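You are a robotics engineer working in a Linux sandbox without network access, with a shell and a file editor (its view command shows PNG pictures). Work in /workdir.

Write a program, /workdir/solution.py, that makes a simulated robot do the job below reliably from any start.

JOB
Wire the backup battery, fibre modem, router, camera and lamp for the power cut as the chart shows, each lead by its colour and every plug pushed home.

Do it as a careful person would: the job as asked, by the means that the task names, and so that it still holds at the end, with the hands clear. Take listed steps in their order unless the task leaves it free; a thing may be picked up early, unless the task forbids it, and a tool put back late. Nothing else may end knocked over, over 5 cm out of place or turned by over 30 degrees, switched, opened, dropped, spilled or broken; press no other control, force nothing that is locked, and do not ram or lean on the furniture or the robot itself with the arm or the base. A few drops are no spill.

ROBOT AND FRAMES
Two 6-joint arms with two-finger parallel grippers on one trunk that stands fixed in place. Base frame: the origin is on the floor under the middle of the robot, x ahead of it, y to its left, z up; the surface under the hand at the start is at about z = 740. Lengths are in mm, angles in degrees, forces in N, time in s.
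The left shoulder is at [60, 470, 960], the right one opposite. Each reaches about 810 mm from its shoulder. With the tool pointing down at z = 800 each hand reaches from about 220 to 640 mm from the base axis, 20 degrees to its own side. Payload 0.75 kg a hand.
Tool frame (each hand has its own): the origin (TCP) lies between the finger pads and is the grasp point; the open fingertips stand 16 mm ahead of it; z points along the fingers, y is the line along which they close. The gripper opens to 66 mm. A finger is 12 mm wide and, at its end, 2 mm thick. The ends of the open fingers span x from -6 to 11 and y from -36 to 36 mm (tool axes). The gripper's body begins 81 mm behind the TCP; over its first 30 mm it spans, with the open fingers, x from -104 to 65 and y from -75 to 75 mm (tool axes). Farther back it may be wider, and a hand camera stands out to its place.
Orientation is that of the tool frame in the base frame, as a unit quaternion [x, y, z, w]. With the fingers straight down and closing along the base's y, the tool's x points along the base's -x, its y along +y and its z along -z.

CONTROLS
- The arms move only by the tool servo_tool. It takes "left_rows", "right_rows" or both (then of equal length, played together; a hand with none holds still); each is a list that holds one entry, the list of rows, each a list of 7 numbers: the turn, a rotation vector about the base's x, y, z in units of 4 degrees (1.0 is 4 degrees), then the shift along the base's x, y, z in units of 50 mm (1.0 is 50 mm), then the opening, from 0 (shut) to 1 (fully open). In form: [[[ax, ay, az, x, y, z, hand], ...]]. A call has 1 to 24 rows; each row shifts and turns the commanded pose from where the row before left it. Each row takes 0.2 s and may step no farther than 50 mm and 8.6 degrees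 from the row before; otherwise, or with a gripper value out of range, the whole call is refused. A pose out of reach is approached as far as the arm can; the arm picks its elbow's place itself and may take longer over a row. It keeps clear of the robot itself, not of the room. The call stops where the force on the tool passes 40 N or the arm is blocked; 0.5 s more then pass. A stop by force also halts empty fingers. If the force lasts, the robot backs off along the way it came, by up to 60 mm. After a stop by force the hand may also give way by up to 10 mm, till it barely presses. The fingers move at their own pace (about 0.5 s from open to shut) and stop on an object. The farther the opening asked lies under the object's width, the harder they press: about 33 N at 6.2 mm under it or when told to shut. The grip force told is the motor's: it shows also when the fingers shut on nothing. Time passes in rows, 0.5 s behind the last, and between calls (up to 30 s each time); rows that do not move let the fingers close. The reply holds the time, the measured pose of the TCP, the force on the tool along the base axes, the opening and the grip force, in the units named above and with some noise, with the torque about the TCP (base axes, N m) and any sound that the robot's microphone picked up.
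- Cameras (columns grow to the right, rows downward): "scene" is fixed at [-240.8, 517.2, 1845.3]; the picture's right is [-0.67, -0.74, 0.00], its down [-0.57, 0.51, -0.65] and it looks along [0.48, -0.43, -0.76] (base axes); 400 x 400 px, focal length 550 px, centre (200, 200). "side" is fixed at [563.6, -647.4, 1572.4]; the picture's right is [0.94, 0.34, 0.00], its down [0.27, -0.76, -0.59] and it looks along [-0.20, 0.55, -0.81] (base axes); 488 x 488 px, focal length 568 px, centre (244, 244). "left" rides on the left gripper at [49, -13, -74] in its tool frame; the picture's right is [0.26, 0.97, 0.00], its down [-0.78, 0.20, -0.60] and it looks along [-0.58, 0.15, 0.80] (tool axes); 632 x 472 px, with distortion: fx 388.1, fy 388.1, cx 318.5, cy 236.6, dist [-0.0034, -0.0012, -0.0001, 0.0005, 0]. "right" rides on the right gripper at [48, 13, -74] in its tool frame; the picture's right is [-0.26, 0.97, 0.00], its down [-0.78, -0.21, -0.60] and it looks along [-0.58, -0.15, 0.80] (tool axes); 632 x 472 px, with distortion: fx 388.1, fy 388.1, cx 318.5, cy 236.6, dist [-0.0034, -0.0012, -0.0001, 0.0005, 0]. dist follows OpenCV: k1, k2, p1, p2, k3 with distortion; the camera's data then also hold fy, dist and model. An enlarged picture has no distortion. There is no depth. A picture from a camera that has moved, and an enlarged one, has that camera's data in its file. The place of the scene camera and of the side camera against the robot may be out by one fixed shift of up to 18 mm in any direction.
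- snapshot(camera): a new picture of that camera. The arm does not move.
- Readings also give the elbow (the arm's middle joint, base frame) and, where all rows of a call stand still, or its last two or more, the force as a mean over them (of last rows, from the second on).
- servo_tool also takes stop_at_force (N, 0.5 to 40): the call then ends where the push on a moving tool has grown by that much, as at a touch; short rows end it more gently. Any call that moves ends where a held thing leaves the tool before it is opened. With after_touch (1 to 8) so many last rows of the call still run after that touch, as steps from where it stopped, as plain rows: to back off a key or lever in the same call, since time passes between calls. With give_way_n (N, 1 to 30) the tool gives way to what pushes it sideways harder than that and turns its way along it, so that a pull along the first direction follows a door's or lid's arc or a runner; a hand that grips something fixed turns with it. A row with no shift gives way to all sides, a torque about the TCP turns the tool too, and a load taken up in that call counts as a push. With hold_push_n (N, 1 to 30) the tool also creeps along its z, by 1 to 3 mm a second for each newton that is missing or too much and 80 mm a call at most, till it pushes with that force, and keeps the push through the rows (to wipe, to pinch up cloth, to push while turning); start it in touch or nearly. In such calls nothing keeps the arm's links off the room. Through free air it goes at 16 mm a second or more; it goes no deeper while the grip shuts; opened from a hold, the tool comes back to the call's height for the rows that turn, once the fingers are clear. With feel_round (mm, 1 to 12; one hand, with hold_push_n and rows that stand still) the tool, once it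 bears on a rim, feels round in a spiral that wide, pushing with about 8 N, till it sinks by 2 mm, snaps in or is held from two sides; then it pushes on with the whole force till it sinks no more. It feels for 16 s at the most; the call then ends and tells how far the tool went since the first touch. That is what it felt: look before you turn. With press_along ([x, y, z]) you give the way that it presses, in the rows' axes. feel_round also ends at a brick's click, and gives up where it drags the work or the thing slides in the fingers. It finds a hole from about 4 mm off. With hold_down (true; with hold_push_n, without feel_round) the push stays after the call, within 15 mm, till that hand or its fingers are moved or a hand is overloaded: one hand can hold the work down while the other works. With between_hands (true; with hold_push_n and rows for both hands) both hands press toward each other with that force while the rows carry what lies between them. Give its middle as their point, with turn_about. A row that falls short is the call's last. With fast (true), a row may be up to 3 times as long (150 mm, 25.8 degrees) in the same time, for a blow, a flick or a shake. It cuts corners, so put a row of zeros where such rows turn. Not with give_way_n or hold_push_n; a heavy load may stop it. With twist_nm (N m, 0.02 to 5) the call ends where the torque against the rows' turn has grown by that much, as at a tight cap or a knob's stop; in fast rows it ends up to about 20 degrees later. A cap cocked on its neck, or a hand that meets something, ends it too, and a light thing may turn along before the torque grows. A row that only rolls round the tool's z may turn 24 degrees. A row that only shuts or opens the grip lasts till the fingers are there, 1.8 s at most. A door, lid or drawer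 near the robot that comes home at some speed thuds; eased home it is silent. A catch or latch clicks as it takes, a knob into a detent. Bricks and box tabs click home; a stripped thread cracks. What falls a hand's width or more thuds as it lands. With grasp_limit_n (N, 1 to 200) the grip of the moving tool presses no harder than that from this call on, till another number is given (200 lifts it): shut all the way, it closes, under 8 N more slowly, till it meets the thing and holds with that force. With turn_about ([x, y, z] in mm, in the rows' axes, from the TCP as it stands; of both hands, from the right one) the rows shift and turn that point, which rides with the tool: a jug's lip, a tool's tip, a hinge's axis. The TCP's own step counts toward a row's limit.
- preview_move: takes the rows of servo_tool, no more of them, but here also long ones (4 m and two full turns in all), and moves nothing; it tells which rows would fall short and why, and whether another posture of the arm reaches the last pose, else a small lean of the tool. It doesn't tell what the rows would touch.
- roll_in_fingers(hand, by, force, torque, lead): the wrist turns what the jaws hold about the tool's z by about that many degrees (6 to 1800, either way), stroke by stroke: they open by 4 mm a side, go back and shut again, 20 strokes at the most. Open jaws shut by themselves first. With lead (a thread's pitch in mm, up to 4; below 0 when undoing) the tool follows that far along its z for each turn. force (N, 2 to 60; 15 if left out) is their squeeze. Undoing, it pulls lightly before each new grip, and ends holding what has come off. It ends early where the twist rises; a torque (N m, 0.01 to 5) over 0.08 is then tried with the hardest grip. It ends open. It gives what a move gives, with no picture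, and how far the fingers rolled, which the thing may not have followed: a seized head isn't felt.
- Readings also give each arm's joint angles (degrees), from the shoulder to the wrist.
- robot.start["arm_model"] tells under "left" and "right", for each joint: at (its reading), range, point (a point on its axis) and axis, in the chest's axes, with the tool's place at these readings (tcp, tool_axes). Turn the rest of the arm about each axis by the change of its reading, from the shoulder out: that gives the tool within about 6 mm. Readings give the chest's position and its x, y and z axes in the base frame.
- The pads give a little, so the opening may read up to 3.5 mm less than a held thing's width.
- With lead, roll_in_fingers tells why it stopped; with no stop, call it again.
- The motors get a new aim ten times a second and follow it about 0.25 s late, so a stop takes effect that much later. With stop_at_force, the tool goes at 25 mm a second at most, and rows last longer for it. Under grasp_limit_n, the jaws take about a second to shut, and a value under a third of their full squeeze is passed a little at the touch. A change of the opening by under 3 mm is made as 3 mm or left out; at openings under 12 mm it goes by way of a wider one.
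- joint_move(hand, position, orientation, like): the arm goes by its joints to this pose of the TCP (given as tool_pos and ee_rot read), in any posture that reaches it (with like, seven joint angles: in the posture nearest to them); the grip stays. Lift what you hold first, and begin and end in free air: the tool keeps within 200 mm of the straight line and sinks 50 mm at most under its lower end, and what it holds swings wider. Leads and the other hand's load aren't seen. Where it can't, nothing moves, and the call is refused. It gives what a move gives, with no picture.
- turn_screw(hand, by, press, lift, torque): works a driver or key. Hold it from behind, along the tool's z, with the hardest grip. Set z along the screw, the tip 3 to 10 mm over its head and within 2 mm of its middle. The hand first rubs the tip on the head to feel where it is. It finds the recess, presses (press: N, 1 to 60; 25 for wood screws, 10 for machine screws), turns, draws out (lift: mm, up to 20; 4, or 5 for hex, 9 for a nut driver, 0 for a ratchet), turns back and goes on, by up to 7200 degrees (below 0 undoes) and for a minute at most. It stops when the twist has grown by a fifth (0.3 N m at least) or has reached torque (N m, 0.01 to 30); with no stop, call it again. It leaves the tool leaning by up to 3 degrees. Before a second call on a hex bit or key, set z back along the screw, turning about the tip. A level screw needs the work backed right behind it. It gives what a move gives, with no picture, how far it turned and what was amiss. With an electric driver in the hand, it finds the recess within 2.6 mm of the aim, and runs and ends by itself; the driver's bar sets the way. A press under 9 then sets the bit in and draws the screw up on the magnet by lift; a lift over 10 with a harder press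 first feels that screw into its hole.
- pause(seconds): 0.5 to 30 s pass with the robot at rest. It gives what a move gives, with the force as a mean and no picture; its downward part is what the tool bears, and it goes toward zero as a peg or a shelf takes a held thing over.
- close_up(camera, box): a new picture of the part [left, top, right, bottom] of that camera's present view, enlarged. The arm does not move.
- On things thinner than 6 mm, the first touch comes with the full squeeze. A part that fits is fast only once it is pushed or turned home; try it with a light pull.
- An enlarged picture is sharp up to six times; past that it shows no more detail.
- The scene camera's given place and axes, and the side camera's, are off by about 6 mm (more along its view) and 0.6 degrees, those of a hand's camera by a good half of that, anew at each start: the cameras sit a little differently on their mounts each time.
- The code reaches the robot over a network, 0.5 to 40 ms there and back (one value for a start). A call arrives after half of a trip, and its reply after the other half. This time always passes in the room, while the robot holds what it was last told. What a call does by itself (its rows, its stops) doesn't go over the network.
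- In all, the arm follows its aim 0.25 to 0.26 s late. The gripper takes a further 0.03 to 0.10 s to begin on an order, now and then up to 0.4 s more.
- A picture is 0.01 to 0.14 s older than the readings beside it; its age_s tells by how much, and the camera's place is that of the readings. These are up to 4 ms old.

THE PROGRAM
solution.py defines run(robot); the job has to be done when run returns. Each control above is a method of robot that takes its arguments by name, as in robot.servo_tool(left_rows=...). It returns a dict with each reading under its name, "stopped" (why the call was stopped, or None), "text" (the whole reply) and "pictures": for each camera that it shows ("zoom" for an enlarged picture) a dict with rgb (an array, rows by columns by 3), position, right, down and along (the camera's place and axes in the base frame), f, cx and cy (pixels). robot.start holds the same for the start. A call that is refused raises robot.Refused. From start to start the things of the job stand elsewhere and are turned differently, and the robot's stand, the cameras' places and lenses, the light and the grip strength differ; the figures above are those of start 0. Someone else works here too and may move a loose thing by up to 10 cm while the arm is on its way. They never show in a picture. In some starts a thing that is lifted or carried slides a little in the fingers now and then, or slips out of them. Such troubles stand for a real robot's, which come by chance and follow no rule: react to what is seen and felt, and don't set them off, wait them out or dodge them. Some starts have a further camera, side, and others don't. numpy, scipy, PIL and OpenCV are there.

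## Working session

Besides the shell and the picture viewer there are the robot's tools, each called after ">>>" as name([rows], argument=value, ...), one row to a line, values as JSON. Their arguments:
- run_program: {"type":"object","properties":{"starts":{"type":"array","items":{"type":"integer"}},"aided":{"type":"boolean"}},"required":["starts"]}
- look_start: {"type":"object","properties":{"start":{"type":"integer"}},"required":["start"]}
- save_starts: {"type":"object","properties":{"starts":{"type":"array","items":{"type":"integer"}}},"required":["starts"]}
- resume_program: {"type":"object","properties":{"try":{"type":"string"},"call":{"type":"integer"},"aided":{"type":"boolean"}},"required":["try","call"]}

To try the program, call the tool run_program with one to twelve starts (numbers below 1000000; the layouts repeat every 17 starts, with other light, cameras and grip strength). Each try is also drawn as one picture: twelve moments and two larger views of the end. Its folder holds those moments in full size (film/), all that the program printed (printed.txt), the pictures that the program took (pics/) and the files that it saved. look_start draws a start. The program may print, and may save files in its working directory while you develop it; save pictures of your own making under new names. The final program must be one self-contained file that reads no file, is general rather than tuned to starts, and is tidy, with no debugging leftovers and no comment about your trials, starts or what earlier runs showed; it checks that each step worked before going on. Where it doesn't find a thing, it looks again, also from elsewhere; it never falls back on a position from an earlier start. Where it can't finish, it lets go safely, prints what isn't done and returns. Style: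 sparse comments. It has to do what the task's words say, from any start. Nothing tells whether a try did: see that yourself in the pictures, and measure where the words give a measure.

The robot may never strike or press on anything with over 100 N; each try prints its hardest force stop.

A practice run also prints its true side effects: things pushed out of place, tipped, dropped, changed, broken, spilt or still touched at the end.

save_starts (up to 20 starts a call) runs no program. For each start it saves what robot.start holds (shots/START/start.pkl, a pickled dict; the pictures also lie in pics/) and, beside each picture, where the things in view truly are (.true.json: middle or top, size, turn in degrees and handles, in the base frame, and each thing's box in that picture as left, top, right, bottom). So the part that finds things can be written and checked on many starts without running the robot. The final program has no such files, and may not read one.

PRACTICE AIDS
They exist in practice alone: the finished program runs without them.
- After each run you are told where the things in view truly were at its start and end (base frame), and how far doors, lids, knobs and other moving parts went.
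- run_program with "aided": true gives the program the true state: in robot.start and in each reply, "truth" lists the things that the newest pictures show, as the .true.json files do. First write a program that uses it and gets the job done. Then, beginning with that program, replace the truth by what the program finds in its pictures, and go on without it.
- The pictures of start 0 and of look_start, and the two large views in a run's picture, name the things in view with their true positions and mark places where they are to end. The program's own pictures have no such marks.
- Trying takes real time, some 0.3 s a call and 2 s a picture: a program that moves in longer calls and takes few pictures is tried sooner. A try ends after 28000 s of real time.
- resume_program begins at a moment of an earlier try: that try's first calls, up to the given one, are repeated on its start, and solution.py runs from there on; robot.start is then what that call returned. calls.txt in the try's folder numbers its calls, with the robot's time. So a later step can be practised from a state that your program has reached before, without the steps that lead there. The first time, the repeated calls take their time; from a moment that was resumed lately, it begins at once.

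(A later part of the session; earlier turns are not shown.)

>>> run_program(starts=[114,115,116,117,118,119,120,121,122,123,124,125])

```text
start 114: the program ran to its end; ended at 1735 s after 1122 calls; force stops 0; side effects: none; picture: runs/074_start114/film.png
truly, at the start (base frame, mm): yellow lead middle [490.0, 189.0, 743.0]; yellow plug middle [474.0, 373.0, 746.0], turned 5.0 degrees; yellow plug middle [504.0, 4.0, 746.0], turned -175.0 degrees; white lead middle [473.0, -22.0, 743.0]; white plug middle [445.0, 178.0, 745.0], turned 9.0 degrees; white plug middle [498.0, -220.0, 744.0], turned -172.0 degrees; black lead middle [439.0, 67.0, 747.0]; black plug middle [495.0, 262.0, 746.0], turned -15.0 degrees; black plug middle [382.0, -127.0, 746.0], turned 169.0 degrees; green lead middle [461.0, -105.0, 743.0]; green plug middle [443.0, 120.0, 745.0], turned 10.0 degrees; green plug middle [471.0, -329.0, 744.0], turned -176.0 degrees; red lead middle [436.0, 95.0, 745.0]; red plug middle [382.0, 337.0, 746.0], turned 11.0 degrees; red plug middle [475.0, -149.0, 746.0], turned 176.0 degrees; blue lead middle [302.0, -75.0, 743.0]
truly, at the end (base frame, mm): yellow lead middle [435.0, 278.0, 762.0]; yellow plug middle [529.0, 211.0, 780.0], turned -89.0 degrees; yellow plug middle [529.0, 348.0, 780.0], turned -90.0 degrees; white lead middle [430.0, -145.0, 760.0]; white plug middle [527.0, -58.0, 781.0], turned -91.0 degrees; white plug middle [527.0, -233.0, 779.0], turned -90.0 degrees; black lead middle [428.0, 76.0, 766.0]; black plug middle [527.0, 165.0, 781.0], turned 101.0 degrees; black plug middle [528.0, -12.0, 780.0], turned 90.0 degrees; green lead middle [422.0, -216.0, 759.0]; green plug middle [526.0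, -104.0, 780.0], turned -90.0 degrees; green plug middle [527.0, -328.0, 780.0], turned -90.0 degrees; red lead middle [414.0, 166.0, 757.0]; red plug middle [527.0, 34.0, 780.0], turned -90.0 degrees; red plug middle [527.0, 302.0, 779.0], turned -89.0 degrees; blue lead middle [409.0, -36.0, 759.0]

start 115: the program ran to its end; ended at 1956 s after 1261 calls; force stops 0; side effects: none; picture: runs/074_start115/film.png
truly, at the start (base frame, mm): yellow lead middle [444.0, -15.0, 743.0]; yellow plug middle [452.0, 169.0, 746.0], turned -5.0 degrees; yellow plug middle [456.0, -199.0, 746.0], turned -171.0 degrees; white lead middle [441.0, -231.0, 743.0]; white plug middle [467.0, -31.0, 745.0], turned -10.0 degrees; white plug middle [423.0, -430.0, 744.0], turned 177.0 degrees; black lead middle [396.0, -130.0, 743.0]; black plug middle [340.0, 65.0, 746.0], turned 16.0 degrees; black plug middle [449.0, -327.0, 746.0], turned -165.0 degrees; green lead middle [330.0, -331.0, 743.0]; green plug middle [338.0, -105.0, 745.0], turned -2.0 degrees; green plug middle [321.0, -555.0, 744.0], turned -178.0 degrees; red lead middle [264.0, -85.0, 743.0]; red plug middle [238.0, 163.0, 746.0], turned 4.0 degrees; red plug middle [291.0, -332.0, 746.0], turned -174.0 degrees; blue lead middle [295.0, -199.0, 743.0]
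truly, at the end (base frame, mm): yellow lead middle [385.0, 130.0, 761.0]; yellow plug middle [479.0, 61.0, 780.0], turned -90.0 degrees; yellow plug middle [479.0, 198.0, 780.0], turned -91.0 degrees; white lead middle [380.0, -295.0, 759.0]; white plug middle [477.0, -208.0, 780.0], turned -90.0 degrees; white plug middle [476.0, -383.0, 779.0], turned -90.0 degrees; black lead middle [386.0, -96.0, 762.0]; black plug middle [478.0, 15.0, 780.0], turned -90.0 degrees; black plug middle [478.0, -162.0, 780.0], turned -89.0 degrees; green lead middle [373.0, -360.0, 758.0]; green plug middle [477.0, -254.0, 780.0], turned -90.0 degrees; green plug middle [476.0, -478.0, 780.0], turned -92.0 degrees; red lead middle [365.0, 16.0, 759.0]; red plug middle [478.0, 152.0, 780.0], turned -90.0 degrees; red plug middle [476.0, -116.0, 780.0], turned -89.0 degrees; blue lead middle [360.0, -185.0, 757.0]

start 116: the program ran to its end; ended at 1888 s after 1224 calls; force stops 0; side effects: none; picture: runs/074_start116/film.png
truly, at the start (base frame, mm): yellow lead middle [433.0, 83.0, 743.0]; yellow plug middle [439.0, 268.0, 746.0], turned -2.0 degrees; yellow plug middle [424.0, -102.0, 746.0], turned 178.0 degrees; white lead middle [422.0, -236.0, 743.0]; white plug middle [385.0, -37.0, 745.0], turned 14.0 degrees; white plug middle [453.0, -433.0, 744.0], turned -171.0 degrees; black lead middle [321.0, 35.0, 744.0]; black plug middle [336.0, 238.0, 746.0], turned -4.0 degrees; black plug middle [305.0, -167.0, 746.0], turned 177.0 degrees; green lead middle [396.0, -48.0, 743.0]; green plug middle [450.0, 172.0, 745.0], turned -13.0 degrees; green plug middle [337.0, -264.0, 744.0], turned 165.0 degrees; red lead middle [323.0, 80.0, 743.0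]; red plug middle [303.0, 328.0, 746.0], turned 4.0 degrees; red plug middle [341.0, -168.0, 746.0], turned -176.0 degrees; blue lead middle [269.0, -196.0, 743.0]
truly, at the end (base frame, mm): yellow lead middle [385.0, 229.0, 761.0]; yellow plug middle [479.0, 161.0, 780.0], turned -90.0 degrees; yellow plug middle [479.0, 298.0, 780.0], turned -90.0 degrees; white lead middle [381.0, -194.0, 759.0]; white plug middle [477.0, -108.0, 780.0], turned -91.0 degrees; white plug middle [477.0, -283.0, 780.0], turned -90.0 degrees; black lead middle [378.0, 25.0, 761.0]; black plug middle [477.0, 115.0, 780.0], turned -90.0 degrees; green lead middle [373.0, -265.0, 759.0]; green plug middle [477.0, -154.0, 780.0], turned -90.0 degrees; green plug middle [477.0, -378.0, 780.0], turned -90.0 degrees; red lead middle [364.0, 113.0, 758.0]; red plug middle [478.0, 252.0, 780.0], turned -91.0 degrees; red plug middle [478.0, -16.0, 780.0], turned -90.0 degrees; blue lead middle [360.0, -85.0, 759.0]; blue plug middle [479.0, 69.0, 780.0], turned -90.0 degrees

start 117: the program ran to its end; ended at 1672 s after 1098 calls; force stops 0; side effects: none; picture: runs/074_start117/film.png
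truly, at the start (base frame, mm): yellow lead middle [399.0, 75.0, 743.0]; yellow plug middle [377.0, 259.0, 746.0], turned 5.0 degrees; yellow plug middle [435.0, -106.0, 746.0], turned -164.0 degrees; white lead middle [445.0, -214.0, 743.0]; white plug middle [448.0, -12.0, 745.0], turned -1.0 degrees; white plug middle [440.0, -414.0, 744.0], turned 179.0 degrees; black lead middle [359.0, 9.0, 744.0]; black plug middle [338.0, 211.0, 746.0], turned 2.0 degrees; black plug middle [367.0, -193.0, 746.0], turned 175.0 degrees; green lead middle [345.0, -96.0, 744.0]; green plug middle [325.0, 129.0, 745.0], turned 5.0 degrees; green plug middle [367.0, -319.0, 744.0], turned -173.0 degrees; red lead middle [340.0, -85.0, 743.0]; red plug middle [375.0, 159.0, 746.0], turned 0.0 degrees; red plug middle [300.0, -329.0, 746.0], turned -180.0 degrees; blue lead middle [237.0, -146.0, 743.0]
truly, at the end (base frame, mm): yellow lead middle [386.0, 178.0, 761.0]; yellow plug middle [478.0, 248.0, 780.0], turned -90.0 degrees; yellow plug middle [479.0, 111.0, 780.0], turned -90.0 degrees; white lead middle [379.0, -239.0, 762.0]; white plug middle [477.0, -158.0, 780.0], turned -90.0 degrees; white plug middle [477.0, -333.0, 780.0], turned -91.0 degrees; black lead middle [378.0, -23.0, 764.0]; black plug middle [477.0, -112.0, 781.0], turned -90.0 degrees; black plug middle [478.0, 65.0, 780.0], turned -90.0 degrees; green lead middle [373.0, -316.0, 759.0]; green plug middle [477.0, -204.0, 780.0], turned -90.0 degrees; green plug middle [477.0, -428.0, 780.0], turned -90.0 degrees; red lead middle [365.0, 63.0, 757.0]; red plug middle [478.0, -66.0, 780.0], turned -90.0 degrees; red plug middle [478.0, 202.0, 780.0], turned -90.0 degrees; blue lead middle [359.0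, -136.0, 759.0]

start 118: the program ran to its end; ended at 2248 s after 1440 calls; force stops 0; side effects: none; picture: runs/074_start118/film.png
truly, at the start (base frame, mm): yellow lead middle [495.0, 21.0, 743.0]; yellow plug middle [487.0, 206.0, 746.0], turned 1.0 degrees; yellow plug middle [503.0, -164.0, 746.0], turned -177.0 degrees; white lead middle [465.0, -277.0, 744.0]; white plug middle [518.0, -83.0, 746.0], turned -23.0 degrees; white plug middle [426.0, -473.0, 744.0], turned 170.0 degrees; black lead middle [478.0, -93.0, 745.0]; black plug middle [532.0, 102.0, 746.0], turned -9.0 degrees; black plug middle [417.0, -286.0, 746.0], turned 169.0 degrees; green lead middle [367.0, -266.0, 743.0]; green plug middle [379.0, -40.0, 745.0], turned -3.0 degrees; green plug middle [352.0, -490.0, 744.0], turned 177.0 degrees; red lead middle [460.0, -84.0, 743.0]; red plug middle [457.0, 164.0, 746.0], turned 0.0 degrees; red plug middle [465.0, -332.0, 746.0], turned -172.0 degrees; blue lead middle [346.0, -124.0, 743.0]
truly, at the end (base frame, mm): yellow lead middle [435.0, 179.0, 761.0]; yellow plug middle [529.0, 111.0, 780.0], turned -90.0 degrees; yellow plug middle [529.0, 248.0, 780.0], turned -90.0 degrees; white lead middle [434.0, -230.0, 758.0]; white plug middle [526.0, -158.0, 780.0], turned -90.0 degrees; white plug middle [527.0, -333.0, 781.0], turned -90.0 degrees; black lead middle [431.0, -25.0, 761.0]; black plug middle [527.0, 65.0, 780.0], turned -90.0 degrees; black plug middle [527.0, -112.0, 780.0], turned -89.0 degrees; green lead middle [422.0, -315.0, 759.0]; green plug middle [527.0, -204.0, 780.0], turned -90.0 degrees; green plug middle [526.0, -428.0, 780.0], turned -91.0 degrees; red lead middle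 [444.0, 20.0, 772.0]; red plug middle [527.0, -67.0, 780.0], turned -88.0 degrees; red plug middle [527.0, 201.0, 780.0], turned -88.0 degrees; blue lead middle [410.0, -132.0, 759.0]

start 119: the program ran to its end; ended at 1408 s after 965 calls; force stops 0; side effects: none; picture: runs/074_start119/film.png
truly, at the start (base frame, mm): yellow lead middle [422.0, 44.0, 743.0]; yellow plug middle [397.0, 228.0, 746.0], turned 7.0 degrees; yellow plug middle [463.0, -135.0, 746.0], turned -160.0 degrees; white lead middle [426.0, -112.0, 743.0]; white plug middle [401.0, 89.0, 745.0], turned 8.0 degrees; white plug middle [454.0, -309.0, 744.0], turned -171.0 degrees; black lead middle [361.0, -13.0, 743.0]; black plug middle [346.0, 189.0, 746.0], turned 4.0 degrees; black plug middle [372.0, -216.0, 746.0], turned -176.0 degrees; green lead middle [321.0, -222.0, 743.0]; green plug middle [322.0, 4.0, 745.0], turned 0.0 degrees; green plug middle [318.0, -447.0, 744.0], turned 180.0 degrees; red lead middle [286.0, 9.0, 743.0]; red plug middle [280.0, 257.0, 746.0], turned 1.0 degrees; red plug middle [269.0, -238.0, 746.0], turned 169.0 degrees; blue lead middle [299.0, -136.0, 743.0]
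truly, at the end (base frame, mm): yellow lead middle [386.0, 226.0, 761.0]; yellow plug middle [479.0, 298.0, 780.0], turned -89.0 degrees; yellow plug middle [478.0, 161.0, 781.0], turned -89.0 degrees; white lead middle [380.0, -189.0, 759.0]; white plug middle [477.0, -107.0, 779.0], turned -93.0 degrees; white plug middle [476.0, -283.0, 779.0], turned -91.0 degrees; black lead middle [381.0, 15.0, 763.0]; black plug middle [478.0, -62.0, 780.0], turned -88.0 degrees; black plug middle [478.0, 115.0, 780.0], turned 91.0 degrees; green lead middle [371.0, -265.0, 761.0]; green plug middle [477.0, -154.0, 780.0], turned 90.0 degrees; green plug middle [476.0, -377.0, 780.0], turned 89.0 degrees; red lead middle [364.0, 116.0, 759.0]; red plug middle [477.0, 252.0, 780.0], turned -89.0 degrees; red plug middle [477.0, -16.0, 780.0], turned -90.0 degrees; blue lead middle [360.0, -84.0, 758.0]

start 120: the program ran to its end; ended at 1598 s after 1044 calls; force stops 2, the hardest at 40 N; side effects: none; picture: runs/074_start120/film.png
truly, at the start (base frame, mm): yellow lead middle [426.0, 21.0, 743.0]; yellow plug middle [397.0, 203.0, 746.0], turned 9.0 degrees; yellow plug middle [454.0, -162.0, 746.0], turned -171.0 degrees; white lead middle [375.0, -182.0, 743.0]; white plug middle [379.0, 20.0, 745.0], turned -1.0 degrees; white plug middle [370.0, -382.0, 744.0], turned 179.0 degrees; black lead middle [333.0, -37.0, 743.0]; black plug middle [308.0, 165.0, 746.0], turned 7.0 degrees; black plug middle [355.0, -239.0, 746.0], turned -173.0 degrees; green lead middle [325.0, -175.0, 743.0]; green plug middle [341.0, 50.0, 745.0], turned -8.0 degrees; green plug middle [319.0, -399.0, 744.0], turned 179.0 degrees; red lead middle [381.0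, 77.0, 743.0]; red plug middle [349.0, 323.0, 746.0], turned 7.0 degrees; red plug middle [411.0, -170.0, 746.0], turned -173.0 degrees; blue lead middle [288.0, 14.0, 743.0]
truly, at the end (base frame, mm): yellow lead middle [386.0, 226.0, 760.0]; yellow plug middle [479.0, 298.0, 780.0], turned -90.0 degrees; yellow plug middle [479.0, 161.0, 780.0], turned -89.0 degrees; white lead middle [380.0, -197.0, 759.0]; white plug middle [476.0, -108.0, 780.0], turned -91.0 degrees; white plug middle [477.0, -283.0, 779.0], turned -90.0 degrees; black lead middle [379.0, 25.0, 761.0]; black plug middle [478.0, 115.0, 780.0], turned -89.0 degrees; black plug middle [477.0, -62.0, 780.0], turned -90.0 degrees; green lead middle [374.0, -256.0, 758.0]; green plug middle [476.0, -154.0, 780.0], turned -89.0 degrees; green plug middle [476.0, -377.0, 780.0], turned -92.0 degrees; red lead middle [385.0, 79.0, 765.0]; red plug middle [477.0, -17.0, 780.0], turned -88.0 degrees; red plug middle [478.0, 252.0, 780.0], turned 91.0 degrees; blue lead middle [359.0, -85.0, 757.0]

start 121: the program ran to its end; ended at 1741 s after 1138 calls; force stops 0; side effects: none; picture: runs/074_start121/film.png
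truly, at the start (base frame, mm): yellow lead middle [436.0, 79.0, 744.0]; yellow plug middle [415.0, 263.0, 746.0], turned 7.0 degrees; yellow plug middle [449.0, -106.0, 748.0], turned -177.0 degrees; white lead middle [459.0, -144.0, 743.0]; white plug middle [457.0, 58.0, 745.0], turned -3.0 degrees; white plug middle [466.0, -344.0, 744.0], turned -177.0 degrees; black lead middle [377.0, 99.0, 743.0]; black plug middle [381.0, 303.0, 746.0], turned -1.0 degrees; black plug middle [375.0, -104.0, 746.0], turned -177.0 degrees; green lead middle [402.0, -127.0, 743.0]; green plug middle [377.0, 98.0, 749.0], turned 7.0 degrees; green plug middle [421.0, -351.0, 744.0], turned -176.0 degrees; red lead middle [324.0, 19.0, 743.0]; red plug middle [286.0, 265.0, 746.0], turned 8.0 degrees; red plug middle [385.0, -220.0, 746.0], turned -154.0 degrees; blue lead middle [369.0, -71.0, 743.0]
truly, at the end (base frame, mm): yellow lead middle [385.0, 225.0, 768.0]; yellow plug middle [479.0, 162.0, 780.0], turned -92.0 degrees; yellow plug middle [479.0, 297.0, 780.0], turned -88.0 degrees; white lead middle [381.0, -198.0, 758.0]; white plug middle [477.0, -108.0, 780.0], turned -91.0 degrees; white plug middle [477.0, -283.0, 779.0], turned -90.0 degrees; black lead middle [378.0, 26.0, 762.0]; black plug middle [477.0, -62.0, 780.0], turned -90.0 degrees; black plug middle [477.0, 115.0, 780.0], turned -89.0 degrees; green lead middle [373.0, -263.0, 759.0]; green plug middle [477.0, -154.0, 780.0], turned -90.0 degrees; green plug middle [476.0, -377.0, 779.0], turned -92.0 degrees; red lead middle [364.0, 118.0, 759.0]; red plug middle [477.0, -16.0, 780.0], turned -90.0 degrees; red plug middle [478.0, 252.0, 780.0], turned -90.0 degrees; blue lead middle [385.0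, -123.0, 764.0]

start 122: the program ran to its end; ended at 1712 s after 1128 calls; force stops 0; side effects: none; picture: runs/074_start122/film.png
truly, at the start (base frame, mm): yellow lead middle [515.0, 51.0, 743.0]; yellow plug middle [509.0, 236.0, 746.0], turned 2.0 degrees; yellow plug middle [518.0, -134.0, 746.0], turned 179.0 degrees; white lead middle [427.0, -144.0, 743.0]; white plug middle [443.0, 58.0, 745.0], turned -5.0 degrees; white plug middle [409.0, -343.0, 744.0], turned 175.0 degrees; black lead middle [493.0, -72.0, 743.0]; black plug middle [503.0, 131.0, 746.0], turned -5.0 degrees; black plug middle [467.0, -273.0, 746.0], turned 168.0 degrees; green lead middle [438.0, -229.0, 743.0]; green plug middle [466.0, -5.0, 745.0], turned -5.0 degrees; green plug middle [389.0, -448.0, 744.0], turned 164.0 degrees; red lead middle [406.0, -10.0, 743.0]; red plug middle [417.0, 238.0, 746.0], turned -3.0 degrees; red plug middle [394.0, -259.0, 746.0], turned 177.0 degrees; blue lead middle [296.0, -68.0, 743.0]
truly, at the end (base frame, mm): yellow lead middle [435.0, 179.0, 761.0]; yellow plug middle [529.0, 111.0, 779.0], turned -89.0 degrees; yellow plug middle [529.0, 248.0, 780.0], turned -90.0 degrees; white lead middle [428.0, -250.0, 763.0]; white plug middle [527.0, -159.0, 780.0], turned -88.0 degrees; white plug middle [527.0, -333.0, 780.0], turned -89.0 degrees; black lead middle [429.0, -25.0, 761.0]; black plug middle [528.0, -112.0, 780.0], turned -90.0 degrees; black plug middle [528.0, 65.0, 780.0], turned -90.0 degrees; green lead middle [424.0, -306.0, 760.0]; green plug middle [527.0, -204.0, 780.0], turned -90.0 degrees; green plug middle [527.0, -428.0, 780.0], turned -91.0 degrees; red lead middle [414.0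, 62.0, 758.0]; red plug middle [527.0, -66.0, 780.0], turned -90.0 degrees; red plug middle [526.0, 202.0, 781.0], turned -89.0 degrees; blue lead middle [410.0, -137.0, 759.0]

start 123: the program ran to its end; ended at 1801 s after 1189 calls; force stops 0; side effects: none; picture: runs/074_start123/film.png
truly, at the start (base frame, mm): yellow lead middle [402.0, 75.0, 746.0]; yellow plug middle [450.0, 247.0, 746.0], turned -2.0 degrees; yellow plug middle [289.0, -65.0, 748.0], turned 130.0 degrees; white lead middle [431.0, -110.0, 744.0]; white plug middle [458.0, 88.0, 748.0], turned 0.0 degrees; white plug middle [387.0, -304.0, 744.0], turned 172.0 degrees; black lead middle [451.0, -43.0, 745.0]; black plug middle [457.0, 157.0, 746.0], turned 4.0 degrees; black plug middle [413.0, -242.0, 746.0], turned 170.0 degrees; green lead middle [376.0, -143.0, 743.0]; green plug middle [390.0, 83.0, 745.0], turned -4.0 degrees; green plug middle [360.0, -367.0, 744.0], turned 176.0 degrees; red lead middle [304.0, 10.0, 743.0]; red plug middle [317.0, 258.0, 746.0], turned -3.0 degrees; red plug middle [288.0, -239.0, 746.0], turned 177.0 degrees; blue lead middle [315.0, -82.0, 743.0]
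truly, at the end (base frame, mm): yellow lead middle [385.0, 228.0, 762.0]; yellow plug middle [479.0, 161.0, 780.0], turned -90.0 degrees; yellow plug middle [479.0, 298.0, 780.0], turned -90.0 degrees; white lead middle [379.0, -192.0, 764.0]; white plug middle [476.0, -108.0, 780.0], turned 90.0 degrees; white plug middle [477.0, -283.0, 780.0], turned 88.0 degrees; black lead middle [378.0, 25.0, 760.0]; black plug middle [476.0, -62.0, 780.0], turned -91.0 degrees; black plug middle [477.0, 115.0, 780.0], turned -90.0 degrees; green lead middle [372.0, -264.0, 758.0]; green plug middle [476.0, -154.0, 780.0], turned -90.0 degrees; green plug middle [476.0, -378.0, 779.0], turned -91.0 degrees; red lead middle [365.0, 115.0, 758.0]; red plug middle [477.0, -16.0, 780.0], turned -90.0 degrees; red plug middle [478.0, 252.0, 780.0], turned -90.0 degrees; blue lead middle [359.0, -83.0, 757.0]

start 124: the program ran to its end; ended at 1992 s after 1289 calls; force stops 1, the hardest at 40 N; side effects: none; picture: runs/074_start124/film.png
truly, at the start (base frame, mm): yellow lead middle [484.0, 171.0, 743.0]; yellow plug middle [472.0, 354.0, 746.0], turned 7.0 degrees; yellow plug middle [472.0, -13.0, 746.0], turned 176.0 degrees; white lead middle [500.0, -178.0, 743.0]; white plug middle [520.0, 23.0, 745.0], turned -9.0 degrees; white plug middle [484.0, -377.0, 744.0], turned 174.0 degrees; black lead middle [463.0, 121.0, 744.0]; black plug middle [433.0, 321.0, 746.0], turned 2.0 degrees; black plug middle [471.0, -79.0, 746.0], turned 170.0 degrees; green lead middle [431.0, -64.0, 743.0]; green plug middle [381.0, 157.0, 745.0], turned 12.0 degrees; green plug middle [471.0, -284.0, 744.0], turned -170.0 degrees; red lead middle [353.0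, 31.0, 744.0]; red plug middle [356.0, 278.0, 746.0], turned -3.0 degrees; red plug middle [302.0, -207.0, 746.0], turned 151.0 degrees; blue lead middle [326.0, -53.0, 743.0]
truly, at the end (base frame, mm): yellow lead middle [436.0, 329.0, 761.0]; yellow plug middle [529.0, 261.0, 780.0], turned -89.0 degrees; yellow plug middle [529.0, 398.0, 780.0], turned -90.0 degrees; white lead middle [430.0, -96.0, 760.0]; white plug middle [527.0, -8.0, 780.0], turned -90.0 degrees; white plug middle [526.0, -183.0, 779.0], turned -90.0 degrees; black lead middle [429.0, 126.0, 760.0]; black plug middle [528.0, 38.0, 780.0], turned -90.0 degrees; black plug middle [528.0, 215.0, 780.0], turned -90.0 degrees; green lead middle [422.0, -165.0, 758.0]; green plug middle [527.0, -54.0, 780.0], turned -90.0 degrees; green plug middle [526.0, -278.0, 780.0], turned -91.0 degrees; red lead middle [414.0, 216.0, 759.0]; red plug middle [528.0, 84.0, 780.0], turned -90.0 degrees; red plug middle [527.0, 352.0, 781.0], turned -89.0 degrees; blue lead middle [410.0, 14.0, 759.0]

start 125: the program ran to its end; ended at 2147 s after 1398 calls; force stops 0; side effects: none; picture: runs/074_start125/film.png
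truly, at the start (base frame, mm): yellow lead middle [367.0, -42.0, 744.0]; yellow plug middle [309.0, 133.0, 746.0], turned 10.0 degrees; yellow plug middle [430.0, -215.0, 746.0], turned -165.0 degrees; white lead middle [453.0, -283.0, 743.0]; white plug middle [452.0, -81.0, 745.0], turned 0.0 degrees; white plug middle [451.0, -482.0, 744.0], turned 180.0 degrees; black lead middle [389.0, -87.0, 744.0]; black plug middle [378.0, 115.0, 746.0], turned 10.0 degrees; black plug middle [403.0, -288.0, 746.0], turned -165.0 degrees; green lead middle [360.0, -223.0, 744.0]; green plug middle [466.0, -28.0, 745.0], turned -42.0 degrees; green plug middle [308.0, -439.0, 744.0], turned 171.0 degrees; red lead middle [280.0, 32.0, 743.0]; red plug middle [320.0, 277.0, 746.0], turned -10.0 degrees; red plug middle [238.0, -213.0, 746.0], turned 170.0 degrees; blue lead middle [322.0, -24.0, 743.0]
truly, at the end (base frame, mm): yellow lead middle [385.0, 176.0, 761.0]; yellow plug middle [479.0, 111.0, 780.0], turned -90.0 degrees; yellow plug middle [478.0, 248.0, 780.0], turned -90.0 degrees; white lead middle [380.0, -246.0, 759.0]; white plug middle [476.0, -158.0, 780.0], turned -90.0 degrees; white plug middle [477.0, -333.0, 780.0], turned -90.0 degrees; black lead middle [379.0, -27.0, 761.0]; black plug middle [477.0, -112.0, 780.0], turned 90.0 degrees; black plug middle [477.0, 65.0, 780.0], turned 90.0 degrees; green lead middle [372.0, -314.0, 758.0]; green plug middle [477.0, -204.0, 779.0], turned -90.0 degrees; green plug middle [477.0, -428.0, 780.0], turned -91.0 degrees; red lead middle [365.0, 69.0, 759.0]; red plug middle [478.0, 202.0, 780.0], turned -90.0 degrees; red plug middle [478.0, -66.0, 780.0], turned -89.0 degrees; blue lead middle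 [360.0, -130.0, 758.0]
```

```bash
cd /workdir && timeout 300 python3 sm.py 074 | cut -c1-210; for s in $(seq 114 125); do echo "== $s snaps $(grep -c "heard: snap" runs/074_start$s/dbg.txt)"; grep -E 'CRASH|not done|NOTE|Traceback|STRAIGHTEN|eased' runs/074_start$s/dbg.txt | grep -v "None \['heard: snap'\]" | cut -c1-130; done; grep 'gap.*ROUTER 12V' runs/074_start114/dbg.txt
```

```text
== 074_start114 y~yyw~w~ww'wwg~ggr~rrb~bbBB t2375 calls 1122 gaps -0.8..1.5
   349 CAM whi c31 r 30,10,-30,0.3,0,6 RELAY i77 ROLL -63 33
== 074_start115 w~wwy~y~yyb~bbg~g~gggBB'Brr'r t2797 calls 1261 gaps -1.1..0.9
   204 CAM whi c6 r 12,20,0;6 i80 p98 g11.8 h87 s0.3 F12 x0.2 pull-7 h89 s0.3* F12 x5.1
   834 LAM gre c15 r 12,35,0;6 i83 p100 g11.8 !! 851 the right arm was held up: out of reach
    RESYNC
   998 ROU blu c19 r 30,10,0,0.3,0,3 RELAY i86 p100 g5.5
   1155 FIB red c15 l 12,-10,15;6 RELAY i96 p100 g10.2
== 074_start116 w~wwg~g~ggy~yyb~bbr~r~rrBB'BB t2692 calls 1224 gaps -1.3..1.5
   1076 ROU blu c14 l 12,-10,0;6 RELAY i84 p86 g13.0
   1117 ROU blu c2 l 12,25,0;6 i79 p100 g12.8 h85 !! 1134 the blue plug has slipped
== 074_start117 w~wwyyr~rrb~bbg~g~ggB~BB t2383 calls 1098 gaps -0.8..1.8
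== 074_start118 bb'by~yyr~rrw~w~wwww^w~wwg~g~gggBB t3287 calls 1440 gaps -1.3..1.2
   153 ROU bla c26 l 42,30,-15,0,0,6 RELAY i60 p67 g2.2
   747 BAC whi c2 r 12,25,0;6 i72 p41 g16.0 h38 !! 764 the white plug has slipped
   792 BAC whi c25 r 9,25,0;3 i70 ROLL -20 None !! 795 the white plug is not where it was
    !! 811 no loose plug can be taken
   826 CAM whi c57 r 12,25,0;6 UNPLUG i0 p0 g11.8 heard: pop pull-25 sh0.0 sh0.1 sh0.0 None:CAMERA5VNone
   1214 LAM gre c15 r 12,40,0;6 i89 p100 g12.0 !! 1230 the right arm was held up: out of reach
    RESYNC
== 074_start119 yyww'wb~bbg~g'ggBBrr t1945 calls 965 gaps -1.2..1.2
   255 CAM whi c13 r 12,30,15;6 RELAY i84 p100 g11.8
   516 BAC gre c117 r 42,10,0,0,0,3 LAY i81 p100 g1.9 DRAWN
   567 BAC gre c41 r 30,30,-15,0.3,0,6 RELAY i94 ROLL -89 45 p84 g5.2
== 074_start120 yyr~rrw~wwb~bbg~g~ggBB t2345 calls 1044 gaps -0.8..2.1
   250 BAC red c2 r 12,25,0;6 i92 p100 g10.2 h100 s0.3* F36 x12.5 RESYNC
   315 FIB red c22 l 12,25,0;6 i99 p100 g10.6 DRAWN h98 s0.4* F24 x10.0
   376 BAC whi c35 r 42,10,0,0,0,6 LAY i77 p88 g1.9 DRAWN
== 074_start121 w~wwy~yy'yg~ggB~B'BBb~bbr~rr t2523 calls 1138 gaps -0.9..1.1
   366 ROU yel c23 l 42,10,0,0,0,6 RELAY i86 p95 g1.6
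   669 CAM blu c14 r 30,10,0,0.3,0,6 RELAY i83 ROLL 46 0
   672 CAM blu c7 r 12,25,0;3 i100 ROLL -30 None p86 g12.8 h96 s0.8* F14 x12.2
== 074_start122 y~yyb~bbg~ggw~w~wwr~rrBB t2477 calls 1128 gaps -0.9..1.1
== 074_start123 b~bbby~yy'yg~ggw~wwB~BBr~rr t2627 calls 1189 gaps -0.7..1.2
   132 BAC bla c12 r 16,25,0;6 i86 p57 g10.5 h28 !! 149 the black plug has slipped
   419 FIB yel c24 l 18,10,15;6 RELAY i85 p99 g13.3
== 074_start124 w~wwy~yyb~bbbbg~g~ggr~rrBB t2773 calls 1289 gaps -1.1..1.4
   554 ROU bla c17 l 12,25,0;6 i46 p76 g10.8 h100 s0.6 F44 x10.7 pull-19 !! 606 the black plug does not go home
    RESYNC sh0.0 sh0.0 sh0.1 None:ROUTER12VNone
   639 ROU bla c9 l 9,30,0;6 i78 p95 g10.3 h92 s0.5 F44 x13.1 pull-25 !! 693 the black plug does not go home
    sh0.0 sh0.0 sh0.1 None:ROUTER12VNone
   883 BAC gre c22 r 12,25,0;6 i100 p100 g15.8 DRAWN h100 s0.3* F14 x9.3
== 074_start125 w~wwwg~gggy~yyb~bb^bb^bbB~BBrr t3004 calls 1398 gaps -1.5..1.2
   192 CAM whi c6 r 12,20,0;6 i82 p100 g11.9 h78 !! 209 the white plug has slipped
   399 LAM gre c13 r 12,35,0;6 i88 p100 g11.9 !! 415 the right arm was held up: out of reach
    RESYNC
   794 BAC bla c28 r 12,25,0;6 UNPLUG i95 p95 g10.5 heard: pop pull-22 sh0.1 sh0.0 sh0.0 None:BACKUP12VNone
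   911 BAC bla c52 r 12,25,0;6 UNPLUG i98 p98 g10.5 heard: pop pull-22 sh0.0 sh0.0 sh0.1 None:BACKUP12VNone
== 114 snaps 12
== 115 snaps 12
  NOTE 851 1381.3 None ["right hand out of reach, approached as far as the arm can: row 7 (row 7: the arm can't take that pose fro
== 116 snaps 12
   eased [-2.2  7.2 24.8]
   eased [-9.3  8.2 26.9]
   eased [-2.8  8.2 20.6]
   eased [-7.9 16.2 24.4]
== 117 snaps 12
   eased [-8.5  2.2 21.3]
== 118 snaps 13
  NOTE 845 1311.7 None ['heard: pop']
  NOTE 1230 1948.8 None ["right hand out of reach, approached as far as the arm can: row 8 (row 8: the arm can't take that pose fr
== 119 snaps 12
   eased [-13.8 -23.8  20.8]
== 120 snaps 12
  NOTE 288 474.2 stopped in row 3 (right hand): the force on the tool passed its limit at 40 N (the readings are from after the st
  NOTE 291 477.7 stopped in row 3 (right hand): the force on the tool passed its limit at 40 N (the readings are from after the st
== 121 snaps 12
== 122 snaps 12
   eased [-6.1  5.2 20.5]
   STRAIGHTEN
== 123 snaps 12
== 124 snaps 12
  NOTE 598 987.0 stopped in row 5 (left hand): the force on the tool passed its limit at 40 N (the readings are from after the sto
== 125 snaps 14
  NOTE 415 683.0 None ["right hand out of reach, approached as far as the arm can: row 10 (row 10: the arm can't take that pose fr
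  NOTE 812 1280.7 None ['heard: pop']
  NOTE 929 1462.3 None ['heard: pop']
   gap -0.579550207679117 ROUTER 12V 0
   gap -0.631216253291721 ROUTER 12V 0
```

```bash
cd /workdir && ls && grep -n "minimize" src/*.py && cat build.py
```

```text
an1.py
an2.py
an3.py
an4.py
an5.py
ba.py
ba2.py
board1.py
board2.py
build.py
cal1.py
cal_s0.pkl
dbg.py
e1.py
e2.py
e3.py
e4.py
ed.py
exp
fv.py
gauge.pkl
gf.py
gp.py
gv.py
ins.pkl
kin.py
lg.py
lib.py
lr.sh
lr2.sh
m.py
mkcal.py
montage.py
montage2.py
mp.py
off.py
ov.py
pics
pl.py
pp.py
pv.py
runs
shots
sight.pkl
sm.py
solution.py
src
src_old1
src_old10
src_old2
src_old3
src_old4
src_old5
src_old6
src_old7
src_old8
src_old9
start0
t1.py
t10.py
t11.py
t12.py
t13.py
t14.py
t15.py
t16.py
t17.py
t2.py
t20.py
t21.py
t22.py
t23.py
t24.py
t25.py
t26.py
t27.py
t28.py
t3.py
t30.py
t31.py
t32.py
t33.py
t34.py
t35.py
t36.py
t37.py
t38.py
t39.py
t4.py
t40.py
t41.py
t42.py
t43.py
t44.py
t45.py
t46.py
t47.py
t48.py
t49.py
t5.py
t50.py
t51.py
t52.py
t53.py
t54.py
t55.py
t6.py
t60.py
t7.py
t70.py
t71.py
t72.py
t73.py
t74.py
t8.py
t80.py
t81.py
t82.py
t83.py
t9.py
tr.py
v
zs.py
src/a_base.py:11:from scipy.optimize import least_squares, minimize
#!/usr/bin/env python3
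# build.py final | dev [extra files]
import sys,glob,re
mode=sys.argv[1]
text=''.join(open(f).read() for f in sorted(glob.glob('/workdir/src/*.py')))
if mode=='final':
    text=''.join(l for l in text.splitlines(True) if not l.rstrip().endswith('#D'))
else:
    text+='\n\n'+open('/workdir/dbg.py').read()
    for f in sys.argv[2:]: text+='\n\n'+open(f).read()
open('/workdir/lib.py' if mode=='lib' else '/workdir/solution.py','w').write(text)
```

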